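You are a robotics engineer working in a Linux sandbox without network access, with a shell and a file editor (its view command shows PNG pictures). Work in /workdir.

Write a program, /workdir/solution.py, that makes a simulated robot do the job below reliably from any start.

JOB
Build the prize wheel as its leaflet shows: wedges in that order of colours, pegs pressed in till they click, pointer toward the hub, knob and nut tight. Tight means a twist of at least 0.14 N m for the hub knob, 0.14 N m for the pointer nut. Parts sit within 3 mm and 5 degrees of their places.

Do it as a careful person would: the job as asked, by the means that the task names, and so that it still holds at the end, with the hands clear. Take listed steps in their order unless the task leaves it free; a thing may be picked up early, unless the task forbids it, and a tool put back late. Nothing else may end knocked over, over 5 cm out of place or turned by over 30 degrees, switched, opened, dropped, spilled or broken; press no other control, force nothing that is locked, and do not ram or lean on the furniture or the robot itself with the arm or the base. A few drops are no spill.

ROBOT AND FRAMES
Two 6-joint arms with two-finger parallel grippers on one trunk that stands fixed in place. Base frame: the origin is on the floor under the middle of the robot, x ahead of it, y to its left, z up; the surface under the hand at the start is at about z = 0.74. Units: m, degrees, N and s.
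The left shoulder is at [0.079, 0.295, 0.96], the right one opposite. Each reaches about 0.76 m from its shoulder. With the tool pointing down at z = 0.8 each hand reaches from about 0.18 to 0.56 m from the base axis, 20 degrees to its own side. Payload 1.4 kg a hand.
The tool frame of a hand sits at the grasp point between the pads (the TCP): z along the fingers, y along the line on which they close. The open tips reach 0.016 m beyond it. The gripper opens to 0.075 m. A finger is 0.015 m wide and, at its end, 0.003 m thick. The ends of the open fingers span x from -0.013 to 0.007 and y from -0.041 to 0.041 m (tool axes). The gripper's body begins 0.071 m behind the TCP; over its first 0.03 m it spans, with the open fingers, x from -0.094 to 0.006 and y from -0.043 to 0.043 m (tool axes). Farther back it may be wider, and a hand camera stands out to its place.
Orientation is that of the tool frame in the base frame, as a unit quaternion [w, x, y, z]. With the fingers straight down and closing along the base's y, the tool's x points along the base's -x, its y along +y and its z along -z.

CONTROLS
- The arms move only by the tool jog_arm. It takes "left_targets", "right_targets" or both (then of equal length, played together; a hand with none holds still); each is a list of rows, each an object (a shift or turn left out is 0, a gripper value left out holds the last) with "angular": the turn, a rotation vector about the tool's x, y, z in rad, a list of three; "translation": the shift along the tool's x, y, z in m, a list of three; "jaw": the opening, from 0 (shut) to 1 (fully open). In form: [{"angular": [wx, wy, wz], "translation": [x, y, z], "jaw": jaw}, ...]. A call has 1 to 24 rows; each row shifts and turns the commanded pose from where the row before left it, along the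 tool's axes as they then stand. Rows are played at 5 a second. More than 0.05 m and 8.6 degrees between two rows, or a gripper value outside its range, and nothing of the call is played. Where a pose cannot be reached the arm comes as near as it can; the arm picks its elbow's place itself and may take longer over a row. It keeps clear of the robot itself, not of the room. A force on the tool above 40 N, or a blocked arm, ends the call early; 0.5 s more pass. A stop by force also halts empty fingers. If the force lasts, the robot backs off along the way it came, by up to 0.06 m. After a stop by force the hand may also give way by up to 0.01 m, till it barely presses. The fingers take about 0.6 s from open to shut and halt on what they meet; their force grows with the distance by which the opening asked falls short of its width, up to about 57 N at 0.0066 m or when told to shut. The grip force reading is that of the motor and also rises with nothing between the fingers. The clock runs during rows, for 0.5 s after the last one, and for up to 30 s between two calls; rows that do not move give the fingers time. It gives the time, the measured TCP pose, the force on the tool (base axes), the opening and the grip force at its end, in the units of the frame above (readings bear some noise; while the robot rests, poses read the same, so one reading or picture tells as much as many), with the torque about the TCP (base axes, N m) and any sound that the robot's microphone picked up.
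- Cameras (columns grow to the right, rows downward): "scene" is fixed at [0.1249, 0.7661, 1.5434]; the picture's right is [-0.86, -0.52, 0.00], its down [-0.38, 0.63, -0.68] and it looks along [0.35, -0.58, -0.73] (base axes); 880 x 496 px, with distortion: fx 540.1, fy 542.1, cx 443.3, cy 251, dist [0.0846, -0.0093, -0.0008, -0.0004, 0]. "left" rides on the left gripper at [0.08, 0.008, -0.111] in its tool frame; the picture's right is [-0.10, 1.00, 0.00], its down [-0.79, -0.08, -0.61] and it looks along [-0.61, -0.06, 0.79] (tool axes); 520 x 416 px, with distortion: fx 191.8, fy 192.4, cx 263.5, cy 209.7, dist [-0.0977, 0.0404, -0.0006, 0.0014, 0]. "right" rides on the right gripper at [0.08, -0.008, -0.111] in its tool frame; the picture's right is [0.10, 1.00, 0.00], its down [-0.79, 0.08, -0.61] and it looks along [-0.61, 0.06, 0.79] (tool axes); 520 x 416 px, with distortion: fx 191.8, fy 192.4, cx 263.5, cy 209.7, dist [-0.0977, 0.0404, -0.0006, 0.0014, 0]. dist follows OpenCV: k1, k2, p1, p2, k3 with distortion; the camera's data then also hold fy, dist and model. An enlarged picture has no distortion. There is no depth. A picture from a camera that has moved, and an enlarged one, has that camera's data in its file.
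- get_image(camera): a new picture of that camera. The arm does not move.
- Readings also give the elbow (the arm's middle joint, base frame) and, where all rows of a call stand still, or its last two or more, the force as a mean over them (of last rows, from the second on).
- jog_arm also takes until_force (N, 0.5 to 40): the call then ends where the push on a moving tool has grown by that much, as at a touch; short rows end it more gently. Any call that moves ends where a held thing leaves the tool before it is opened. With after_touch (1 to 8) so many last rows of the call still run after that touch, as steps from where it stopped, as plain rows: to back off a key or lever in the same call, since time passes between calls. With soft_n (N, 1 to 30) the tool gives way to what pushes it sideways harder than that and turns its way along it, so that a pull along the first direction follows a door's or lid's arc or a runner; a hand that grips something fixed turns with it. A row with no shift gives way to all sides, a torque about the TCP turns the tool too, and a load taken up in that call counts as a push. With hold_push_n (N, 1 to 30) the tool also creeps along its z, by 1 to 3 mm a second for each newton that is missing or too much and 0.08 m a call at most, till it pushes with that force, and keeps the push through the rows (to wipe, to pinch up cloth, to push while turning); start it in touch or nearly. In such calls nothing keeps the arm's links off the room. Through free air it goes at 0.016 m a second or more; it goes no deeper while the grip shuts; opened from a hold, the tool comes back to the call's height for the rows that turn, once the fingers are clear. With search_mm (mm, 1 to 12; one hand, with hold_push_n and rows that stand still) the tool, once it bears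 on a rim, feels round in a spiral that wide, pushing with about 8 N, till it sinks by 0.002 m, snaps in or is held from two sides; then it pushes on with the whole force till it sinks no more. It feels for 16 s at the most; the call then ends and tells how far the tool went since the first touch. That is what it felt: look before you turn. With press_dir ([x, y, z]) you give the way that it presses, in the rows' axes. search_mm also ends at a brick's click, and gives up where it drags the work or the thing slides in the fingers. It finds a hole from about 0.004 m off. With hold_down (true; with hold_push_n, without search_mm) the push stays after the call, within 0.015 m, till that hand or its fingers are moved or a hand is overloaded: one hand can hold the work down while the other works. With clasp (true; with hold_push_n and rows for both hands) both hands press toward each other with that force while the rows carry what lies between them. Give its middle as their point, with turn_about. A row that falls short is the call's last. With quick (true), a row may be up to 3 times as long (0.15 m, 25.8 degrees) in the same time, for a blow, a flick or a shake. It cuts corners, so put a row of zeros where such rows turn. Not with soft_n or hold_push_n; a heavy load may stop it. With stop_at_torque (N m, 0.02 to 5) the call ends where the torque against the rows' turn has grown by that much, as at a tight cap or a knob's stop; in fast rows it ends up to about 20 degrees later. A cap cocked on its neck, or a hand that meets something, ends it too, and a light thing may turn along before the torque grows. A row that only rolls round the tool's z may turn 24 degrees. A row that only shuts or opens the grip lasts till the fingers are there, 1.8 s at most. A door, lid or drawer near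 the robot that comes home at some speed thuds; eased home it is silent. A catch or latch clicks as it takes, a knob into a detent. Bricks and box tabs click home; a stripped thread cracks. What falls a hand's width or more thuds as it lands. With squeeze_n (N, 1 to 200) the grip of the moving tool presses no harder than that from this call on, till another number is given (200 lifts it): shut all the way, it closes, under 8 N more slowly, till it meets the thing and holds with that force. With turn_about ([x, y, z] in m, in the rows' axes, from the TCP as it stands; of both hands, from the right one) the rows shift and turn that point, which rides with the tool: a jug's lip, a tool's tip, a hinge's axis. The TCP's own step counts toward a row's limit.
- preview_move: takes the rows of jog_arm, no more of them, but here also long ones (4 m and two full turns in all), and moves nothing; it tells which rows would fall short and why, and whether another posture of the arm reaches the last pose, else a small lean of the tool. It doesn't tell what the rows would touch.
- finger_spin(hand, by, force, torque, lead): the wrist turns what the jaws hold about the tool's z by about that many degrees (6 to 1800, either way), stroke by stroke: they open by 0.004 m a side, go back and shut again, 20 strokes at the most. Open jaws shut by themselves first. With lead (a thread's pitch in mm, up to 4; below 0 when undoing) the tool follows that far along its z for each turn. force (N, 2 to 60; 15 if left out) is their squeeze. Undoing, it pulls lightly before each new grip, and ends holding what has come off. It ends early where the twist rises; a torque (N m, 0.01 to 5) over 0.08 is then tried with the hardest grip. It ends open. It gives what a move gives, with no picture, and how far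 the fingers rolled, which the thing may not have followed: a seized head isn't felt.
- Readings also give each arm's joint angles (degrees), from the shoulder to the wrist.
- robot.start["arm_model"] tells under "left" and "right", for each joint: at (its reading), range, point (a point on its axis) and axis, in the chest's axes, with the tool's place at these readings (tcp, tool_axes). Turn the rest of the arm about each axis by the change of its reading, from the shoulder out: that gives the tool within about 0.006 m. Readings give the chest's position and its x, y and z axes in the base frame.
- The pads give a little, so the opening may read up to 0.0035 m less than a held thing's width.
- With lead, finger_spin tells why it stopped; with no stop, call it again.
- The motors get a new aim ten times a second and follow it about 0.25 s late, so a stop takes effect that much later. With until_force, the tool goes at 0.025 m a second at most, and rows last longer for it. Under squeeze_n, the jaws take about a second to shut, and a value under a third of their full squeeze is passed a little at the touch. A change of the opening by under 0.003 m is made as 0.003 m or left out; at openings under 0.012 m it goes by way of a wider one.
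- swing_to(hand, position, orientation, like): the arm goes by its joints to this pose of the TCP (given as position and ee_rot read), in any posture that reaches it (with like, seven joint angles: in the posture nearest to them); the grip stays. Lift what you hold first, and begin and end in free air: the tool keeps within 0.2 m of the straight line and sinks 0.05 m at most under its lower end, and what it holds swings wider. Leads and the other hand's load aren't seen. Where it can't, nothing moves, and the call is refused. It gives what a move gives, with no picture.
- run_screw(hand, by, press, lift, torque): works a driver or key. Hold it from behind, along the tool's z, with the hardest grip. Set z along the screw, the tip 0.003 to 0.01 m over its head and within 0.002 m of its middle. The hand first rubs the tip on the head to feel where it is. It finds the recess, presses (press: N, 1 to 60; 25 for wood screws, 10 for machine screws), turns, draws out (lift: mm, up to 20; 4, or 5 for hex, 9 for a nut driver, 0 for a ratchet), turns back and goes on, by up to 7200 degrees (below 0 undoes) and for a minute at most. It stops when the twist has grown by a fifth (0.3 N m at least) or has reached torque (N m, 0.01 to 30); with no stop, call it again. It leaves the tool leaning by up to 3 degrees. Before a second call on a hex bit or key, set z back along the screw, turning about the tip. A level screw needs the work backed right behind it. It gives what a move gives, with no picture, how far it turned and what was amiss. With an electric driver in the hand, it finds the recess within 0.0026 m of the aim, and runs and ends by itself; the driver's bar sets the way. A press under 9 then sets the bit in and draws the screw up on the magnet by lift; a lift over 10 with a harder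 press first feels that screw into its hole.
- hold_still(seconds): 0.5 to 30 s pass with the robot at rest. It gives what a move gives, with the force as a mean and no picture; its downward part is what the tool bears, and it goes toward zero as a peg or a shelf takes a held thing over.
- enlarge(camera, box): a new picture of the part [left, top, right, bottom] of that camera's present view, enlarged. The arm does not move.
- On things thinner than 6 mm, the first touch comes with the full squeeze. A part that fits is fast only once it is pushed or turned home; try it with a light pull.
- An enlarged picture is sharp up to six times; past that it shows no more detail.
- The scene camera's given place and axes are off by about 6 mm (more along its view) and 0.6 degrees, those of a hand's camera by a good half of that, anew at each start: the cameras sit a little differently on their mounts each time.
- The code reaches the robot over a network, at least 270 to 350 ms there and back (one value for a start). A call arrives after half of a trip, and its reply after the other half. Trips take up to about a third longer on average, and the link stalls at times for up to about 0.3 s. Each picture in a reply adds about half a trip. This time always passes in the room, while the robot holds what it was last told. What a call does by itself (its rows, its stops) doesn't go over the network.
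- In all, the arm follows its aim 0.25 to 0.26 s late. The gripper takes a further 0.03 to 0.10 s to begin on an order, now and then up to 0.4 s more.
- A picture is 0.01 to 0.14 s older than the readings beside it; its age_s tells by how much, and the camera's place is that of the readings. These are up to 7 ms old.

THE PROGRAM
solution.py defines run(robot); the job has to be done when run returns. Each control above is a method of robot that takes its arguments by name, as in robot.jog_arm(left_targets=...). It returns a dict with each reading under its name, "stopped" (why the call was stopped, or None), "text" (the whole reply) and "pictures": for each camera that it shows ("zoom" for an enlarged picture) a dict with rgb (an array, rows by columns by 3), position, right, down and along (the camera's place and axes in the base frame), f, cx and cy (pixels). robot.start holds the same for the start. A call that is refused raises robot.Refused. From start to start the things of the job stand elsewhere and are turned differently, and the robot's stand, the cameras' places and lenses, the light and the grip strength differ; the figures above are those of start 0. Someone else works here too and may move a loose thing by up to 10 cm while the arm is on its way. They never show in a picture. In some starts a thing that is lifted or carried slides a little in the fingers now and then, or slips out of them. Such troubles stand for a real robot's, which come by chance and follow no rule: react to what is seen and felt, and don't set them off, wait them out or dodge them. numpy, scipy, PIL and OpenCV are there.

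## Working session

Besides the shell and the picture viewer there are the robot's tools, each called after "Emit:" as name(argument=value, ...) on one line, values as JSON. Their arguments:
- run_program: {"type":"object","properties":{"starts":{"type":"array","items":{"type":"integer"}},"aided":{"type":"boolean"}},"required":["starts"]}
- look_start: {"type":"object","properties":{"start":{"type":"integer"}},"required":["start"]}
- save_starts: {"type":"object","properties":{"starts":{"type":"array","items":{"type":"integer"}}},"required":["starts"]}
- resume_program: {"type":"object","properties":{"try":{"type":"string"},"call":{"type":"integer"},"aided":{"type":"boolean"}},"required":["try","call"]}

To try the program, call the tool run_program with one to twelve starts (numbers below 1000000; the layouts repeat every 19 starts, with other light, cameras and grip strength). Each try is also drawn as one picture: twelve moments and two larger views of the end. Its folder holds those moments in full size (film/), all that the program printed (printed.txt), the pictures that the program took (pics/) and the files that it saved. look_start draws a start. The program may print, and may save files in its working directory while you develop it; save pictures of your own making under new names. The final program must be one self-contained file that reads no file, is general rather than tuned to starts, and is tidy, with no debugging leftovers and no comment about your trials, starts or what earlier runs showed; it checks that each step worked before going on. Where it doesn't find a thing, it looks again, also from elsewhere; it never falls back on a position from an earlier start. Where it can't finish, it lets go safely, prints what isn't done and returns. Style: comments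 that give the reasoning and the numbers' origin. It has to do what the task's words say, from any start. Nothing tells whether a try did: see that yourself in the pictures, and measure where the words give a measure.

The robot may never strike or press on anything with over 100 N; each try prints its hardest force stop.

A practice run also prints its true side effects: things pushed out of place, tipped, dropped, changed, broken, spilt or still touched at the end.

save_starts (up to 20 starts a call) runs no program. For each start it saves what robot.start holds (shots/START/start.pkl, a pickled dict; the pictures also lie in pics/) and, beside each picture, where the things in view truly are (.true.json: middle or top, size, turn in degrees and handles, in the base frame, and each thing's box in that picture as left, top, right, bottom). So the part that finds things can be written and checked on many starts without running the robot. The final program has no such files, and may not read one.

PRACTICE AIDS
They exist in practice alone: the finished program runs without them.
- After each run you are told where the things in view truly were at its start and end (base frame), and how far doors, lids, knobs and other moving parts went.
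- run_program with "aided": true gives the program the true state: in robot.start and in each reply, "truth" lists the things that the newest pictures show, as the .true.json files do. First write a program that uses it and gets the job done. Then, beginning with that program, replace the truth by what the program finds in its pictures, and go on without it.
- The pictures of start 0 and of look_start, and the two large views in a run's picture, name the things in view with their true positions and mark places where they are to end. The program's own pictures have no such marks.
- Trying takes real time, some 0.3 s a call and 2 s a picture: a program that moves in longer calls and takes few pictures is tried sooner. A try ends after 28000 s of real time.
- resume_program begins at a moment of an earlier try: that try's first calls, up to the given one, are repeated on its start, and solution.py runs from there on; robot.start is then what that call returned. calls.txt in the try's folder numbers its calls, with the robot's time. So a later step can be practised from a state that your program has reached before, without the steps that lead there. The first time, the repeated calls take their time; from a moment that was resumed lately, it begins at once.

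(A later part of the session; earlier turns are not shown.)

```bash
cd /workdir/dev/src; cat 40_shapes.py 42_parts.py 44_kinds.py 45_fit.py
```

```text
# ---------------------------------------------------------------------------------------------
# Shapes, as unions of convex solids. They serve both for seeing and for keeping clear.
# ---------------------------------------------------------------------------------------------

def along_lines(starts, ends, spacing):
    """Points spread along line segments, and for each the number of its segment."""
    counts = np.maximum(np.rint(length(ends - starts) / spacing), 1).astype(int)
    line = np.repeat(np.arange(len(counts)), counts)
    share = (np.arange(len(line)) - np.repeat(np.cumsum(counts) - counts, counts) + 0.5) / counts[line]
    return starts[line] + share[:, None] * (ends - starts)[line], line


class Solid:
    """The convex hull of corners given in millimetres."""

    def __init__(self, corners, drawn=True):
        hull = ConvexHull(np.asarray(corners, float) * MM)
        self.corners, self.drawn = hull.points[hull.vertices], drawn
        self.planes = hull.equations[np.unique(hull.equations.round(5), axis=0, return_index=True)[1]]
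        face, corner = np.nonzero(hull.neighbors > np.arange(len(hull.simplices))[:, None])
        ends = hull.points[hull.simplices[face[:, None], (corner[:, None] + [1, 2]) % 3]]
        normals = hull.equations[np.c_[face, hull.neighbors[face, corner]], :3]
        bent = (normals[:, 0] * normals[:, 1]).sum(1) < 1 - 1e-6
        self.edges = np.concatenate([ends, normals], 1)[bent]    # start, end, two face normals

    def distance(self, points):
        """Negative inside; outside it errs on the small side."""
        return (points @ self.planes[:, :3].T + self.planes[:, 3]).max(-1)

    def hides(self, points, eye, margin):
        """Whether the solid, grown by margin, lies between each point and the eye."""
        outside = points @ self.planes[:, :3].T + self.planes[:, 3] - margin
        rate = (eye - points) @ self.planes[:, :3].T
        crossing = -outside / np.where(np.abs(rate) < 1e-12, 1e-12, rate)
        enters = np.where(rate < 0, crossing, 0).max(1, initial=0)
        return enters < np.where(rate >= 0, crossing, 1).min(1, initial=1)


class Shape:
    """Solids, and the rims of holes in their top faces (closed lines, in millimetres)."""

    def __init__(self, solids, rims=()):
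        self.solids = solids
        self.corners = np.vstack([solid.corners for solid in solids])
        self.size = length(np.ptp(self.corners, axis=0))
        self.rims = [np.asarray(rim, float) * MM for rim in rims]

    def outline(self):
        """Points on every line that may show: place, direction, normals of the two faces, length."""
        lines = [solid.edges for solid in self.solids if solid.drawn]
        owner = np.repeat([k for k, solid in enumerate(self.solids) if solid.drawn], list(map(len, lines)))
        for rim in self.rims:
            ends = np.stack([rim, np.roll(rim, 1, axis=0)], 1)
            lines.append(np.concatenate([ends, np.tile([UP, [0, 0, 0]], (len(rim), 1, 1))], 1))
        lines = np.vstack(lines)
        owner = np.r_[owner, np.full(len(lines) - len(owner), -1)]
        points, line = along_lines(lines[:, 0], lines[:, 1], np.clip(self.size / 70, 0.7 * MM, 2 * MM))
        keep = np.ones(len(points), bool)
        for k, solid in enumerate(self.solids):    # seams within the union do not show
            keep &= (solid.distance(points) > 0.05 * MM) | (owner[line] == k) | (owner[line] < 0)
        line = line[keep]
        return points[keep], unit(lines[line, 1] - lines[line, 0]), lines[line, 2:]

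    def visible_outline(self, eye):
        """Points and directions of the silhouette and of the sharp edges, for an eye in own axes."""
        points, directions, normals = self.outline
        facing = np.einsum("nkj,nj->nk", normals, unit(eye - points))
        sharp = (normals[:, 0] * normals[:, 1]).sum(1) < np.cos(55 * DEG)
        keep = (facing.max(1) > 0) & (sharp | (facing.min(1) < 0))
        points, directions = points[keep], directions[keep]
        keep = ~self.hides(points, eye, -0.1 * MM)
        return points[keep], directions[keep]

    def hides(self, points, eye, margin):
        return np.any([solid.hides(points, eye, margin) for solid in self.solids], axis=0)

    def distance(self, points):
        return np.min([solid.distance(points) for solid in self.solids], axis=0)


def joined(parts):
    """The shape of several parts that move as one, in the axes of the first."""
    members = [(part.shape, inverse(parts[0].pose) @ part.pose) for part in parts]
    return Shape([Solid(carry(pose, solid.corners) / MM) for shape, pose in members for solid in shape.solids],
                 [carry(pose, rim) / MM for shape, pose in members for rim in shape.rims])


def circle(radius, z, x=0.0, y=0.0, sides=32):
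    angle = np.arange(sides) * 2 * np.pi / sides
    return np.c_[x + radius * np.cos(angle), y + radius * np.sin(angle), np.full(sides, z)]


def lathe(*profile, x=0.0, sides=32, drawn=True):
    """Solid of revolution from (radius, height) pairs."""
    return Solid(np.vstack([circle(radius, z, x, 0.0, sides) for radius, z in profile]), drawn)


def mirrored(half, *heights):
    """Corners of an outline that is symmetric about x, at each height."""
    return np.array([[x, sign * y, z] for z in heights for sign in (1, -1) for x, y in half[::sign]])
# The parts, measured in enlarged pictures. Each has its origin under the middle of its hole.
def ring(radius, bore, height):
    return Shape([lathe((radius, 0), (radius, height), sides=48)], [circle(bore, height)])


def sixfold(corners):
    return [carry(turn(2, k * 60 * DEG), np.asarray(corners, float)) for k in range(6)]


BEARING = ring(16, 5.45, 12)
COLLAR = ring(12, 5.45, 10)
POST = ring(10.5, 6.05, 60)
RIB = carry(turn(2, 30 * DEG), mirrored([(30, 0.45), (79, 0.45)], 12, 17))
DISC = Shape([lathe((80, 0), (80, 12), sides=96), lathe((14, 12), (14, 32)), *map(Solid, sixfold(RIB))],
             [circle(5.3, 32)] + sixfold(circle(4.3, 12, x=62)))
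WEDGE = Shape([Solid(mirrored([(-32, 15.3), (8.1, 38.4), (13.6, 26), (16.9, 13.2), (18, 0)], 0, 12))],
              [circle(4.8, 12)])
PEG = Shape([lathe((2.6, 0), (4, 2.6), (4, 22)), lathe((7, 21), (7, 34), (6.6, 35.5), (5.5, 36.6), (4, 37))])
POINTER = Shape([Solid(mirrored([(-50, 0), (-22, 14)], 0, 10)), Solid(mirrored([(-23, 8.1), (10, 8.1)], 0, 10))],
                [mirrored([(-4.4, 4.4), (4.4, 4.4)], 10)])
KNOB = Shape([lathe((9, 0), (9, 14)), lathe((15.2, 13), (15.2, 23.3), (9.1, 28.5), sides=10)],
             [circle(9.1, 28.5, sides=10), circle(15.2, 23.3, sides=10)])
NUT = Shape([lathe((7, 0), (7, 8)), lathe((10.5, 7), (10.5, 19.5))], [circle(3.2, 19.5)])

# The stand has its origin under the axle and its x toward the square rod.
ROD_X = 102.5
STAND_PLATE = np.array([(-70, 48), (-68.1, 55), (-63, 60.1), (-56, 62), (65.1, 62), (69.7, 61.2), (73.8, 58.9),
                        (116.8, 24.5), (120.6, 19.6), (122, 13.6)])
STAND = Shape([Solid(np.vstack([mirrored(STAND_PLATE, 2.5, 18.5),
                                mirrored(STAND_PLATE * [0.984, 0.976] + [0.4, 0], 20)])),
               lathe((5, 20), (5, 73.5), (4.1, 74.5), sides=24), lathe((3.8, 73.5), (3.8, 82.5), (3, 84.5), sides=24),
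               Solid(np.vstack([mirrored([(ROD_X - 4, 4), (ROD_X + 4, 4)], 20, 86.7),
                                mirrored([(ROD_X - 3, 3), (ROD_X + 3, 3)], 88.5)])),
               lathe((2.8, 87.5), (2.8, 98.5), (2, 100), x=ROD_X, sides=24)],
              [mirrored(STAND_PLATE * [0.995, 0.993] + [0.1, 0], 19.5)])


def box(x, y, z):
    return Solid(list(itertools.product(x, y, z)))


@functools.lru_cache(maxsize=None)
def hand_shape(gap_mm):
    """The hand in tool axes, measured in the other hand's pictures. The fingers come first."""
    # Sections of a finger: z, x of its slanting edge, thickness.
    sections = [(16, -4.5, 3), (-10, -29, 7.7), (-36, -54, 17.5), (-48, -72, 23), (-66, -72, 25)]
    fingers = [Solid([(x, sign * (gap_mm / 2 + y), z) for z, edge, thick in pair
                      for x in (edge, 7.5) for y in (-0.5, thick - 0.5)])
               for pair in zip(sections, sections[1:]) for sign in (1, -1)]
    return Shape(fingers + [box((-98, -70), (-gap_mm / 2 - 25, gap_mm / 2 + 25), (-50, -66)),
                            box((-100, 8), (-47, 47), (-64, -110)), lathe((30, -92), (30, -205), x=-44, sides=12)])


# What the hand's camera cannot see of the hand: itself, its bracket and the wrist motor.
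HAND_BACK = [box((72, 102), (-22, 22), (-103, -134)), box((8, 75), (-12, 12), (-112, -134)),
             box((-140, -44), (-32, 32), (-135, -200))]
class Rest:
    """A way of lying on the table, and the places where the fingers can take the part then.

    A bite is (x, y, height of the fingertips, width, headings), in millimetres and degrees in the
    axes of the table under the part; the fingers close across the heading.
    """

    BITE_POINT = 9 * MM    # so far beyond the TCP the pads' overlap with a flat part is centred
    TILTS = (-28, -20, -10, 0, 8, 16, 24, 31, 37, 42)

    def __init__(self, bites, pose=None, tilts=TILTS):
        self.upright, self.pose = pose is None, np.eye(4) if pose is None else pose
        x, y, tip, width, heading, tilt = np.transpose(
            [(*np.multiply(bite[:4], MM), heading * DEG, tilt * DEG)
             for bite in bites for heading in bite[4] for tilt in tilts])
        corners = np.array([[7.3, 15.5], [-4.5, 16]]) * MM - [0, self.BITE_POINT]
        drop = (corners @ [np.sin(tilt), np.cos(tilt)]).max(0)
        tools = hand_pose(np.c_[x, y, tip + drop], heading, tilt) @ shift(z=-self.BITE_POINT)
        self.grips, self.widths = inverse(self.pose) @ tools, width    # the tool in the part's axes


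def lying(height, middle, slope=0.0):
    """A round part on its side: the point this far up its axis is at that height."""
    return shift(z=height * MM) @ turn(1, (90 + slope) * DEG) @ shift(z=-middle * MM)


class Part:
    """One piece of the kit. period is the turn about its z that maps it onto itself (0: any)."""

    def __init__(self, name, shape, colour, period, rests):
        self.name, self.shape, self.colour, self.period, self.rests = name, shape, colour, period, rests
        self.pose = None       # where it is, or None while that is not known or it is held
        self.rest = rests[0]
        self.fitted = False    # whether it is in its place on the stand
        self.fast = False      # whether a peg has clicked, or a thread is tight
        self.last_seen = None

    def lose(self, place=None):
        self.last_seen = place_of(self.pose) if place is None else place
        self.pose, self.fitted, self.fast = None, False, False

    @property
    def done(self):
        return self.fitted and (self.fast or self.shape not in (PEG, KNOB, NUT))

    @property
    def footing(self):
        """The upright frame on the floor under it."""
        up = self.rest.pose[2, :3]
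        # A round part on its side may have rolled; that makes no difference.
        spin = 0.0 if self.rest.upright else np.arctan2(*self.pose[2, 1::-1]) - np.arctan2(up[1], up[0])
        frame = self.pose @ turn(2, spin) @ inverse(self.rest.pose)
        return upright(place_of(frame), yaw_of(frame))


# From the leaflet's view from above, anticlockwise, beginning under the pointer.
WEDGE_COLOURS = ("red", "yellow", "blue", "orange", "green", "purple")
AROUND, ALONG = range(0, 360, 15), (0, 180)
# A peg in its hole. At these tilts the soft wrist stands straight over the fingertips.
PEG_HEAD = Rest([(0, 0, 26, 14, AROUND)], tilts=(9, 15))
TURNING = Rest([(0, 0, 10, 29, AROUND)], tilts=(0,))    # stands for knob and nut where only the reach counts


def kit():
    """The parts, with the ways in which each can lie on the table, the usual one first."""

    def round_grip(tip, width):
        return Rest([(0, 0, tip, width, AROUND)])

    # A wedge is taken between its inner edge and its arc, or between a side and the far corner.
    wedge = [Rest([(-7, 0, 4.5, 50, (90, 270)), (-8.5, -9.6, 2.5, 66.6, (30, 210)),
                   (-8.5, 9.6, 2.5, 66.6, (150, 330))])]
    peg = [Rest([(10.5, 0, 2, 14, ALONG)], lying(7, 18.5))]
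    parts = [Part("stand", STAND, "navy", 360 * DEG, [round_grip(42, 10)]),
             Part("bearing", BEARING, "white", 0, [round_grip(2.5, 32)]),
             Part("disc", DISC, "white", 60 * DEG, [round_grip(19, 28)])]
    parts += [Part(colour + " wedge", WEDGE, colour, 360 * DEG, wedge) for colour in WEDGE_COLOURS]
    parts += [Part(f"peg {k + 1}", PEG, "white", 0, peg) for k in range(6)]
    parts += [Part("collar", COLLAR, "yellow", 0, [round_grip(2.5, 24)]),
              Part("knob", KNOB, "red", 0, [round_grip(11, 29)]),
              Part("post", POST, "black", 0, [round_grip(42, 21), Rest([(16, 0, 3, 21, ALONG)], lying(10.5, 30))]),
              Part("pointer", POINTER, "red", 360 * DEG, [Rest([(-4, 0, 2.5, 16.2, ALONG)])]),
              Part("nut", NUT, "black", 0, [round_grip(7, 21)])]
    return {part.name: part for part in parts}
# ---------------------------------------------------------------------------------------------
# Fitting a shape to the edges in a picture
# ---------------------------------------------------------------------------------------------

EDGE_DIRECTIONS = 8
Sighting = collections.namedtuple("Sighting", "pose information quality")


def edge_strength(across, along):
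    """From 0 to 1; slopes count only as far as they run across the line."""
    slope = np.maximum(length(across) - length(along), 0)
    return slope ** 2 / (slope ** 2 + 0.12 ** 2)


def sample(image, pixels):
    pixels = pixels.astype(np.float32)
    return cv2.remap(image, pixels[..., 0], pixels[..., 1], cv2.INTER_LINEAR)


def drawn_lines(picture, shape, pose, screens):
    """Where the shape's lines fall in the picture, their normals there, and how they move with it.

    screens are the (shape, pose) pairs that may stand in the way.
    """
    eye = place_of(picture.pose)
    points, directions = shape.visible_outline(carry(inverse(pose), eye[None])[0])
    points, directions = carry(pose, points), directions @ pose[:3, :3].T
    keep = picture.shows(picture.project(points), 4)
    for other, other_pose in screens:
        back = inverse(other_pose)
        keep[keep] = ~other.hides(carry(back, points[keep]), carry(back, eye[None])[0], 0.3 * MM)
    points, directions = points[keep], directions[keep]
    pixels = picture.project(points)
    slope = np.stack([picture.project(points + 1e-5 * axis) - pixels for axis in np.eye(3)], -1) / 1e-5
    normals = unit(np.einsum("nij,nj->ni", slope, directions))[:, ::-1] * [1, -1]
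    motion = np.concatenate([-slope @ cross_matrix(points - place_of(pose)), slope], -1)
    return pixels, normals, motion


def rough_matches(slopes, pixels, normals, motion, root, scale):
    """The few best of many poses drawn from the prior, as steps from its middle."""
    draws = np.random.default_rng(0).uniform(-2.5, 2.5, (3000, 6)) * np.linspace(0.3, 1, 3000)[:, None] ** 0.3
    steps = draws @ root.T
    some = slice(None, None, len(pixels) // 200 + 1)
    moves = (np.float32(steps) @ np.float32(motion[some]).reshape(-1, 6).T).reshape(len(steps), -1, 2)
    blur = np.clip(0.12 * moves[::10].std(), 0.15 * MM * scale, 6)
    reach = np.abs(moves[::10]).max() + 2 * blur
    low, high = np.maximum(pixels.min(0) - reach, 0).astype(int), (pixels.max(0) + reach).astype(int) + 1
    gx, gy = (slope[low[1]:high[1], low[0]:high[0]] for slope in slopes)
    moved = moves + np.float32(pixels[some] - low)
    direction = np.rint(np.arctan2(normals[some, 1], normals[some, 0]) / np.pi * EDGE_DIRECTIONS)
    score = np.zeros(len(steps))
    for k in range(EDGE_DIRECTIONS):
        lines = direction % EDGE_DIRECTIONS == k
        if lines.any():
            c, s = np.float32([np.cos(k * np.pi / EDGE_DIRECTIONS), np.sin(k * np.pi / EDGE_DIRECTIONS)])
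            strength = edge_strength(c * gx + s * gy, c * gy - s * gx)
            score += sample(cv2.GaussianBlur(strength, (0, 0), blur), moved[:, lines]).sum(1)
    best = []
    for _ in range(3):
        best.append(score.argmax())
        score[length(moves[:, ::7] - moves[best[-1], ::7]).mean(1) < 3 * blur] = -1
    return steps[best], blur


def edges_near(slopes, pixels, normals, reach):
    """Offsets and strengths of the edges along each normal; the strength is 0 but at a peak."""
    offsets = np.arange(-reach, reach + 1.0)
    gx, gy = (sample(slope, pixels[:, None] + offsets[:, None] * normals[:, None]) for slope in slopes)
    c, s = normals.T[:, :, None, None]
    across = c * gx + s * gy
    size, strength = length(across), edge_strength(across, c * gy - s * gx)[:, 1:-1]
    before, here, after = size[:, :-2], size[:, 1:-1], size[:, 2:]
    peak = (here > before) & (here >= after)
    fine = 0.5 * (after - before) / np.maximum(2 * here - before - after, 1e-9)
    # Beside a strong edge, a faint one is mostly its shadow.
    share = here / np.maximum(cv2.dilate(here, np.ones((1, 9))), 1e-9)
    return offsets[1:-1] + fine * peak, strength * peak * share


def observe(picture, shape, pose, spread, screens=()):
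    """Fits the shape near pose, which is uncertain by the covariance spread (turn, then shift).

    Returns the best pose, what the picture tells about it (an inverse covariance), and the share
    of the shape's visible lines that found an edge.
    """
    slopes = picture.slopes
    scale = picture.focal[0] / length(place_of(pose) - place_of(picture.pose))    # pixels per metre
    sharpness = max(0.2 * MM * scale, 0.7)
    pixels, normals, motion = drawn_lines(picture, shape, pose, screens)
    best = Sighting(pose, np.zeros((6, 6)), 0.0)
    if len(pixels) < 20:
        return best
    starts, blur = rough_matches(slopes, pixels, normals, motion, np.linalg.cholesky(spread), scale)
    for step in starts:
        for width in np.geomspace(sharpness + 1.5 * blur, sharpness, 3):
            pixels, normals, motion = drawn_lines(picture, shape, nudged(pose, step), screens)
            if len(pixels) < 20:
                break
            offsets, strength = edges_near(slopes, pixels, normals, int(4 * width) + 2)
            rows, change = np.einsum("ni,nij->nj", normals, motion), np.zeros(6)
            for _ in range(5):
                pull = strength * np.exp(-0.5 * ((offsets - (rows @ change)[:, None]) / width) ** 2)
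                found = pull.sum(1)
                # The errors of neighbouring points go together: all count as some thirty.
                weight = found / (found + 0.2) * min(30 / len(found), 1) / sharpness ** 2
                information = rows.T @ (rows * weight[:, None])
                target = rows.T @ (weight * (pull * offsets).sum(1) / np.maximum(found, 1e-9))
                change = np.linalg.solve(information + inverse(spread), target - np.linalg.solve(spread, step))
            step = step + change
        else:
            quality = np.minimum(found, 1).mean()
            if quality > best.quality:
                best = Sighting(nudged(pose, step), information, quality)
    return best
```

```bash
cd /workdir/dev/src; cat 50_find.py 55_bench.py 60_plan.py
```

```text
# ---------------------------------------------------------------------------------------------
# Finding the parts: colours voted into a map of the table, then shapes fitted to the best views
# ---------------------------------------------------------------------------------------------

CELL = 2 * MM
MAP_CORNER, MAP_SIZE = np.array([0.16, -0.6]), (372, 652)    # all that either arm can reach
CELLS = MAP_CORNER + (np.moveaxis(np.indices(MAP_SIZE), 0, -1) + 0.5) * CELL

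# Shades as logarithms of ratios to the table's own colour, which takes out exposure and colour
# cast: brightness, red over green, blue over green.
SHADES = {"table": [(0.1, 0, 0), (-0.1, 0, 0), (-0.38, -0.01, 0)],
          "other": [(0.12, 0.14, -0.08), (-0.3, 0.14, -0.08), (0.3, 0.25, -0.18)],
          "white": [(0.6, 0.11, -0.02), (0.35, 0.1, 0.02), (0.1, 0.1, 0.05)],
          "black": [(-1.05, 0.06, 0.05), (-0.55, 0.09, 0.05)],
          "navy": [(-0.1, -0.02, 0.3), (-0.75, -0.11, 0.4)],
          "red": [(0, 0.6, 0), (-0.5, 0.8, 0)],
          "orange": [(0.2, 0.42, -0.42), (-0.1, 0.55, -0.65)],
          "yellow": [(0.25, 0.15, -0.5), (0, 0.24, -0.85), (-0.3, 0.25, -0.55)],
          "green": [(0.1, -0.32, -0.3), (-0.4, -0.5, -0.45)],
          "blue": [(0.22, -0.26, 0.32), (-0.3, -0.4, 0.42)],
          "purple": [(0.2, 0.28, 0.42), (-0.3, 0.42, 0.62)]}
COLOURS = list(SHADES)
UNSEEN = len(COLOURS)


def at_height(places, height):
    return np.concatenate([places[..., :2], np.broadcast_to(height, places.shape[:-1])[..., None]], -1)


def cell_of(points):
    index = np.floor((points[..., :2] - MAP_CORNER) / CELL).astype(int)
    return np.clip(index[..., 0], 0, MAP_SIZE[0] - 1), np.clip(index[..., 1], 0, MAP_SIZE[1] - 1)


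def grown(image, margin):
    """Each cell takes the largest value within margin of it."""
    width = 2 * int(round(margin / CELL)) + 1
    disc = length(np.moveaxis(np.indices((width, width)) - width // 2, 0, -1)) <= width / 2 - 0.2
    return cv2.dilate(image.astype(np.float32), disc.astype(np.uint8)).astype(image.dtype)


def silhouette(picture, solids, pose):
    mask = np.zeros(picture.rgb.shape[:2], np.uint8)
    for solid in solids:
        pixels = np.clip(picture.project(carry(pose, solid.corners)), -5000, 5000)
        cv2.fillConvexPoly(mask, cv2.convexHull(np.rint(pixels).astype(np.int32)), 1)
    return mask


def shades_of(picture):
    tone = np.log(cv2.GaussianBlur(picture.rgb.astype(np.float32), (0, 0), 0.6) + 12)
    return np.dstack([tone.mean(2), tone[..., 0] - tone[..., 1], tone[..., 2] - tone[..., 1]])


def table_shade(pictures):
    """The table's colour in one camera: most of the middle of the work area is bare table."""
    middle, seen = at_height(np.mgrid[0.4:0.65:0.01, -0.25:0.5:0.01].reshape(2, -1).T, 0.0), []
    for picture in pictures:
        pixels = picture.project(middle)
        columns, rows = pixels[picture.shows(pixels)].astype(int).T
        seen.append(shades_of(picture)[rows, columns])
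    return np.median(np.vstack(seen), axis=0)


def colour_labels(picture):
    """The number of each pixel's colour; UNSEEN where the hand is in the way."""
    shade = shades_of(picture) - picture.arm.table_shade
    hand = cv2.dilate(silhouette(picture, picture.hand.solids, picture.tool), np.ones((7, 7))) > 0
    bare = (length(shade[..., 1:]) < 0.04) & ~hand
    if bare.mean() > 0.03:    # the exposure changes from picture to picture
        shade[..., 0] -= np.median(shade[bare, 0])
    weight = np.float32([0.3, 1, 1])    # light and shadow change the brightness most
    shades = np.float32([s for colour in COLOURS for s in SHADES[colour]]) * weight
    number = np.repeat(np.arange(UNSEEN, dtype=np.uint8), [len(SHADES[colour]) for colour in COLOURS])
    return np.where(hand, UNSEEN, number[(2 * (shade * weight) @ shades.T - (shades ** 2).sum(1)).argmax(2)])


def colour_shares(pictures, height, blanked=()):
    """For each colour and cell, the share of the views that show that colour at this height.

    The blanked parts are left out of the pictures, with what they hide.
    """
    coarse = at_height(cv2.resize(CELLS, None, fx=0.25, fy=0.25, interpolation=cv2.INTER_AREA), height)
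    votes, cells = np.zeros((UNSEEN + 1, *MAP_SIZE), np.float32), np.indices(MAP_SIZE)
    for picture in pictures:
        sight = coarse - place_of(picture.pose)
        ahead = unit(sight) @ picture.pose[:3, 2] > 0.3
        # Near and steep views count most: they are sharp, and little hides in them.
        weight = ahead * np.maximum(-unit(sight)[..., 2], 0) ** 2 / length(sight)
        fine = cv2.resize(np.dstack([picture.project(coarse), weight]).astype(np.float32), MAP_SIZE[::-1])
        blank = np.zeros(picture.labels.shape, np.uint8)
        for part in blanked:
            blank |= silhouette(picture, part.shape.solids, part.pose)
        labels = np.where(cv2.dilate(blank, np.ones((5, 5))), UNSEEN, picture.labels)
        label = cv2.remap(labels, fine[..., 0], fine[..., 1], cv2.INTER_NEAREST, borderValue=UNSEEN)
        votes[label, cells[0], cells[1]] += fine[..., 2]
    return votes[:UNSEEN] / np.maximum(votes[:UNSEEN].sum(0), 1e-6)


def plan_of(shape, pose, corner=MAP_CORNER, size=MAP_SIZE):
    """Height of a shape over each cell, 0 beside it."""
    plan = np.zeros(size, np.float32)
    for corners in sorted((carry(pose, solid.corners) for solid in shape.solids), key=lambda c: c[:, 2].max()):
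        outline = np.rint(((corners[:, 1::-1] - corner[::-1]) / CELL - 0.5) * 16).astype(np.int32)
        cv2.fillConvexPoly(plan, cv2.convexHull(outline), float(corners[:, 2].max()), shift=4)
    return plan


def likely_poses(share, inland, part, rest, floor, count):
    """The best matches of the part's plan in a map of its colour. inland: distance to bare table."""
    period = part.period if rest.upright else 360 * DEG
    yaws = np.arange(0, period, 10 * DEG) if period else [0.0]
    half = int(length(carry(rest.pose, part.shape.corners)[:, :2]).max() / CELL) + 5
    stencils = []
    for yaw in yaws:
        plan = plan_of(part.shape, turn(2, yaw) @ rest.pose, np.full(2, -(half + 0.5) * CELL), (2 * half + 1,) * 2) > 0
        border = grown(plan, 7 * MM) & ~grown(plan, 2 * MM)
        stencils.append(np.float32(plan / plan.sum() - 1.2 * border / border.sum()))
    # What is printed on the leaflet has no bare table near it.
    allowed = inland < scipy.ndimage.distance_transform_edt(plan).max() * CELL + 12 * MM
    blobs, found = scipy.ndimage.label((share > 0.25) & allowed)[0], []
    padded = np.pad(share, 2 * half)
    for rows, columns in scipy.ndimage.find_objects(blobs):
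        if share[rows, columns].sum() > 0.25 * plan.sum():
            window = padded[rows.start + half:rows.stop + 3 * half, columns.start + half:columns.stop + 3 * half]
            scores = np.array([cv2.matchTemplate(window, s, cv2.TM_CCORR) for s in stencils]) * allowed[rows, columns]
            for _ in range(count):
                k, *cell = np.unravel_index(scores.argmax(), scores.shape)
                place = CELLS[rows, columns][tuple(cell)]
                found.append((scores.max(), upright(np.r_[place, floor], yaws[k]) @ rest.pose))
                scores[:, apart(CELLS[rows, columns], place) < max(0.3 * part.shape.size, 12 * MM)] = 0
    return [pose for score, pose in sorted(found, key=lambda find: -find[0])[:count] if score > 0.18]


def spread_of(lean, yaw, level, height):
    """Covariance of a pose from its uncertainties in degrees and millimetres."""
    return np.diag(np.r_[lean * DEG, lean * DEG, yaw * DEG, level * MM, level * MM, height * MM] ** 2)


def best_views(pictures, shape, pose, count):
    """The pictures that show most of the shape, from different sides."""
    points = carry(pose, shape.corners[::len(shape.corners) // 30 + 1])
    worth = []
    for picture in pictures:
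        pixels = picture.project(points)
        columns, rows = pixels[picture.shows(pixels, 6)].astype(int).T
        share = (picture.labels[rows, columns] != UNSEEN).sum() / len(points)
        worth.append(share ** 3 * cv2.contourArea(cv2.convexHull(np.float32(np.clip(pixels, -999, 999)))) ** 0.25)
    sights, worth, chosen = unit(np.array([place_of(p.pose) for p in pictures]) - points.mean(0)), np.array(worth), []
    worth *= np.sqrt(np.maximum(sights[:, 2], 0))
    while len(chosen) < count and worth.max() > 0:
        chosen.append(worth.argmax())
        worth *= np.minimum(length(sights - sights[chosen[-1]]) / 0.5, 1) ** 0.5
    return [pictures[k] for k in chosen]


def fit_to_views(pictures, shape, pose, spread, screens=()):
    """Pose and its covariance after a Kalman update by each picture, and their mean quality."""
    wobble, qualities = spread_of(0.1, 0.1, 0.6, 0.6), []    # of a calibrated camera
    for picture in pictures:
        seen = observe(picture, shape, pose, spread + wobble, [(picture.hand, picture.tool), *screens])
        qualities.append(seen.quality)
        if seen.quality > 0.35:
            gain = spread @ inverse(spread + wobble)
            left = inverse(seen.information + inverse(spread + wobble))
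            pose = nudged(pose, gain @ difference(seen.pose, pose))
            spread = spread - gain @ (spread + wobble - left) @ gain.T
    return pose, spread, np.mean(qualities) if qualities else 0.0


def colour_fit(pictures, shape, pose, colour):
    """From 0 to 1: how far this colour fills the shape in the pictures, and ends at its outline."""
    counts = np.zeros((2, 2))
    for picture in pictures:
        mask = silhouette(picture, shape.solids, pose)
        reach = int(2 * MM * picture.focal[0] / length(place_of(pose) - place_of(picture.pose))) + 1
        near, far = (cv2.dilate(mask, np.ones((3, 3)), iterations=k * reach) for k in (1, 2))
        for count, zone in zip(counts, (mask > 0, far > near)):
            labels = picture.labels[zone]
            count += (labels == COLOURS.index(colour)).sum(), (labels != UNSEEN).sum()
    inside, outside = counts[:, 0] / np.maximum(counts[:, 1], 1)
    return np.sqrt(inside) * (1 - outside)


def is_taken(shape, pose, parts):
    core = carry(pose, shape.corners.mean(0)[None])
    return any(part.shape.distance(carry(inverse(part.pose), core))[0] < 4 * MM for part in parts)


class Plan:
    """The colours of what lies on a floor at this height, give or take doubt millimetres."""

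    def __init__(self, pictures, floor=0.0, doubt=2.0):
        self.pictures, self.floor, self.doubt = pictures, floor, doubt
        # In slanting views a part hides the table behind it; only its plan has its colour at both heights.
        low, high = (colour_shares(pictures, floor + height) for height in (3 * MM, 10 * MM))
        self.shares = dict(zip(COLOURS, np.minimum(low, high)))
        self.inland = scipy.ndimage.distance_transform_edt(low[0] < 0.4) * CELL

    def candidates(self, part, count, known):
        """Where such a part may be, as (merit, pose, rest), best first."""
        shape, finds = part.shape, []
        spread = spread_of(0.7, 20 if shape is DISC else 0.4 / max(shape.size, 0.05), 2.5, self.doubt)
        for rest in part.rests:
            for pose in likely_poses(self.shares[part.colour], self.inland, part, rest, self.floor, count + 4):
                views = [] if is_taken(shape, pose, known) else best_views(self.pictures, shape, pose, 3)
                if colour_fit(views, shape, pose, part.colour) > 0.35:
                    pose, _, quality = fit_to_views(views, shape, pose, spread)
                    finds.append((quality * colour_fit(views, shape, pose, part.colour), pose, rest))
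        return sorted(finds, key=lambda find: -find[0])


def level(arms, pictures, parts):
    """Moves the frame so that the table is at z = 0, going by the parts that lie on it."""
    feet = np.array([place_of(part.footing) for part in parts if part.pose is not None])
    rows, weight = np.c_[np.ones(len(feet)), feet[:, :2] - [0.5, 0]], np.ones(len(feet))
    for _ in range(5):    # the last term: the robot's stand leans by a degree at most
        plane = np.linalg.solve(rows.T @ (rows * weight[:, None]) + np.diag([0, 1, 1]) * (MM / DEG) ** 2,
                                rows.T @ (weight * feet[:, 2]))
        weight = 1 / (1 + ((feet[:, 2] - rows @ plane) / (1.5 * MM)) ** 2)
    correction = shift(0.5) @ rigid([-plane[2], plane[1], 0], [0, 0, -plane[0]]) @ shift(-0.5)
    for arm in arms:
        arm.reseat(correction)
    for thing in pictures + [part for part in parts if part.pose is not None]:
        thing.pose = correction @ thing.pose
    for picture in pictures:
        picture.tool = correction @ picture.tool
# ---------------------------------------------------------------------------------------------
# What stands in the way, as heights over the table
# ---------------------------------------------------------------------------------------------

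def table_and_fixtures(pictures, parts):
    """Which cells are table, and how high the things on it are that do not belong to the kit."""
    shares = colour_shares(pictures, 0.0, parts)
    bare = scipy.ndimage.binary_opening(shares[0] > 0.5, iterations=2)
    blobs = scipy.ndimage.label(bare)[0]
    bare = blobs == np.bincount(blobs[bare]).argmax()
    # The top is a rectangle; its near edge gives the direction.
    columns = np.nonzero(bare.sum(0) > 25)[0]
    edge = CELLS[bare.argmax(0)[columns], columns]
    along_x, along_y = cv2.fitLine(np.float32(edge / MM), cv2.DIST_L1, 0, 0.01, 0.001)[:2, 0]
    depth, side = CELLS @ [1, -along_x / along_y], CELLS @ [along_x / along_y, 1]
    front = np.median(edge @ [1, -along_x / along_y])
    left, right = np.percentile(side[bare], [99.8, 0.2])
    inside = np.minimum(depth - front, np.minimum(left - side, side - right))
    solid = scipy.ndimage.binary_opening((shares[1:].sum(0) > 0.7) & (inside > 8 * MM), iterations=3)
    solid = scipy.ndimage.binary_closing(np.pad(solid, 5, "edge"), iterations=4)[5:-5, 5:-5]
    # A thing ends where the views see bare table past it ...
    heights, below = np.zeros(MAP_SIZE, np.float32), solid
    for low, high in itertools.pairwise(np.array([0, 16, 21, 27, 35, 50, 75, 110, 300]) * MM):
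        below = below & (colour_shares(pictures, low)[0] < 0.4) if low else below
        heights[below] = high
    # ... which none does past the leaflet, but that leans back by 37 degrees.
    run = np.cumsum(solid, 0)
    run = (run - np.maximum.accumulate(run * ~solid, 0)) * CELL
    heights = np.minimum(scipy.ndimage.grey_closing(heights, 21) * solid, 16 * MM + 1.5 * run).astype(np.float32)
    heights[CELLS[..., 0] < 0.19] = 0.17    # the plate that carries the arms
    return inside, heights


def skin(solids, spacing):
    """Points spread over the surfaces of these solids."""
    points = []
    for solid in solids:
        ends = zip(solid.corners.min(0), solid.corners.max(0))
        grid = np.stack(np.meshgrid(*(np.arange(low, high, spacing) for low, high in ends)), -1).reshape(-1, 3)
        depth = solid.distance(grid)
        points += [solid.corners, along_lines(solid.edges[:, 0], solid.edges[:, 1], spacing)[0],
                   grid[(depth < 1e-6) & (depth > -spacing)]]
    points = np.vstack(points)
    return points[np.unique(np.rint(points / (0.6 * spacing)), axis=0, return_index=True)[1]]


@functools.lru_cache(maxsize=None)
def hand_skin(gap_mm):
    """Points on the hand, each with its rank: the farther from the tips, the more room it gets."""
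    solids = hand_shape(gap_mm).solids
    groups = skin(solids[:2], 3 * MM), skin(solids[2:8], 6 * MM), skin(solids[8:] + HAND_BACK, 12 * MM)
    return np.vstack(groups), np.repeat([0, 1, 2], list(map(len, groups)))


class Obstacles:
    """Whatever is clear of these heights can also go straight up."""

    # Room beside and under the hand, by ease and by rank. The last is for travelling, when the soft
    # wrist trails the other joints by up to 15 mm.
    ROOM = np.array([(2, 0.5), (4, 1.5), (8, 6), (14, 11), (25, 20)]) * MM
    LAYER = np.array([(0, 1, 2), (1, 2, 3), (4, 4, 4)])

    def __init__(self, fixtures, parts):
        self.heights = np.max([fixtures] + [plan_of(part.shape, part.pose) for part in parts], axis=0)
        self.layers = np.array([grown(self.heights, beside) + under for beside, under in self.ROOM])

    def clears(self, tools, gap, ease=0, load=None):
        """For each tool pose, whether the hand is clear. ease: 0 barely, 1 well, 2 for travelling."""
        points, rank = hand_skin(2 * round(gap / 2 / MM))
        if load is not None:
            points, rank = np.vstack([points, load]), np.r_[rank, np.zeros(len(load), int)]
        places = carry(tools, points)
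        return (places[..., 2] > self.layers[(self.LAYER[ease, rank], *cell_of(places))]).all(-1)
# ---------------------------------------------------------------------------------------------
# Choosing the arm, the grip and, where one grip will not do, a spot to put the part down between
# ---------------------------------------------------------------------------------------------

Leg = collections.namedtuple("Leg", "cost arm grip goal final")
OPENINGS = np.array([9, 4]) * MM     # room beside each finger: as liked, and the least
REGRIP_COST = 2.5                    # in the units of strain()
STROKE = turn(2, -np.linspace(0, 52, 9) * DEG)


def opened(width, room):
    return np.minimum(width + 2 * room, FULL_GAP)


def strain(arm, tools, rise=0.03):
    """How awkward it is to bring the tool down to each pose from this high; inf if impossible."""
    q = arm.chain.joints(tools)
    slack = np.minimum(arm.slack(q), arm.slack(arm.chain.joints(shift(z=rise) @ tools)) + 2 * DEG)
    tilt = np.pi - lean_of(tools)
    cost = (0.4 * (tilt / (30 * DEG)) ** 2 + 3 * np.maximum(1 - slack / (16 * DEG), 0) ** 2
            + 0.15 * q[..., 5] ** 2 + 0.3 * q[..., 4] ** 2)
    return np.where(slack > 3 * DEG, cost, np.inf)


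def crowding(obstacles, tools, widths, wanted):
    """What the neighbours add to the cost of the wanted tool poses, with the fingers opened."""
    cost, widths = np.full(wanted.shape, np.inf), np.broadcast_to(widths, wanted.shape)
    for width in np.unique(widths[wanted]):
        these = wanted & (widths == width)
        _, first, back = np.unique(tools[these].round(4) + 0.0, axis=0, return_index=True, return_inverse=True)
        poses, extra = tools[these][first], np.full(len(first), np.inf)
        for price, room, ease in ((0, OPENINGS[0], 1), (0.7, OPENINGS[1], 1), (2, OPENINGS[1], 0)):
            left = np.nonzero(np.isinf(extra))[0]
            for batch in np.array_split(left, len(left) // 200 + 1):
                extra[batch[obstacles.clears(poses[batch], opened(width, room), ease)]] = price
        cost[these] = extra[back]
    return cost


def grip_costs(arms, obstacles, rest, poses, rise=0.03):
    """By arm, pose of the part and grip. Without obstacles, only the reach counts."""
    tools = poses[:, None] @ rest.grips
    cost = np.array([strain(arm, tools, rise) for arm in arms])
    if obstacles is not None:
        cost += crowding(obstacles, tools, rest.widths, np.isfinite(cost).any(0))
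    return cost


def stroke_costs(arms, obstacles, rest, poses, rise=0.03):
    """Like grip_costs, for turning the part clockwise from straight above. An elbow that is nearly
    straight would drag the stand about with the least error."""
    costs = [grip_costs(arms, obstacles, rest, poses @ step, rise) for step in STROKE[[0, 4, -1]]]
    tools = poses[:, None] @ rest.grips
    bend = np.array([arm.chain.joints(poses[:, None] @ STROKE[[0, -1], None, None] @ rest.grips)[..., 2].min(0)
                     - arm.chain.crook for arm in arms])
    stiff = 8 * np.maximum(1 - bend / (65 * DEG), 0) ** 2
    return np.where(lean_of(tools) > 179 * DEG, np.max(costs, axis=0) + stiff, np.inf)


def free_spots(arms, room, part):
    """Poses on the table where the part could wait, with their costs. room: map of the free radius."""
    lie = inverse(part.footing) @ part.pose
    spare = (room - length(carry(lie, part.shape.corners)[:, :2]).max())[::8, ::8]
    places = CELLS[::8, ::8][spare > 10 * MM]
    cost = 2 * np.maximum(1 - spare[spare > 10 * MM] / 0.05, 0) ** 2 + 1.5 * apart(places, place_of(part.pose))
    # Half of the spots are for the left hand's reach, half for the right's, some for both.
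    far = np.array([np.maximum(apart(places, arm.chain.base) - 0.45, 0) for arm in arms])
    keep = np.unique([np.argsort(cost + 12 * f)[:24:2] for f in (far[0], far[1], far.max(0), far.min(0))])
    yaws = np.arange(0, 360, 20) * DEG if part.period or not part.rest.upright else np.zeros(1)
    poses = upright(at_height(places[keep], 0.0)[:, None], yaws) @ lie
    return poses.reshape(-1, 4, 4), np.repeat(cost[keep], len(yaws))


def first_leg(arms, obstacles, room, part, finish, goals, direct=True):
    """The first move of the cheapest way to one of the goals; finish holds their grip_costs."""
    rest, pose = part.rest, part.pose
    start = grip_costs(arms, obstacles, rest, pose[None])
    total = start + finish if direct else np.full(finish.shape, np.inf)
    side, goal, grip = np.unravel_index(total.argmin(), total.shape)
    best = Leg(total.min(), arms[side], grip, goals[goal], True)
    finish = finish.min(1, keepdims=True)
    if best.cost <= start.min() + finish.min() + REGRIP_COST:
        return best
    spots, prices = free_spots(arms, room, part)
    between = grip_costs(arms, None, rest, spots)
    bounds = (start + between).min((0, 2)) + (between + finish).min((0, 2)) + prices + REGRIP_COST
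    for k in np.argsort(bounds)[:150]:
        if bounds[k] >= best.cost - 0.1:
            break
        costs = grip_costs(arms, obstacles, rest, spots[k][None])
        cost = (start + costs).min() + (costs + finish).min() + prices[k] + REGRIP_COST
        if cost < best.cost:
            side, _, grip = np.unravel_index((start + costs).argmin(), start.shape)
            best = Leg(cost, arms[side], grip, spots[k], False)
    return best
```

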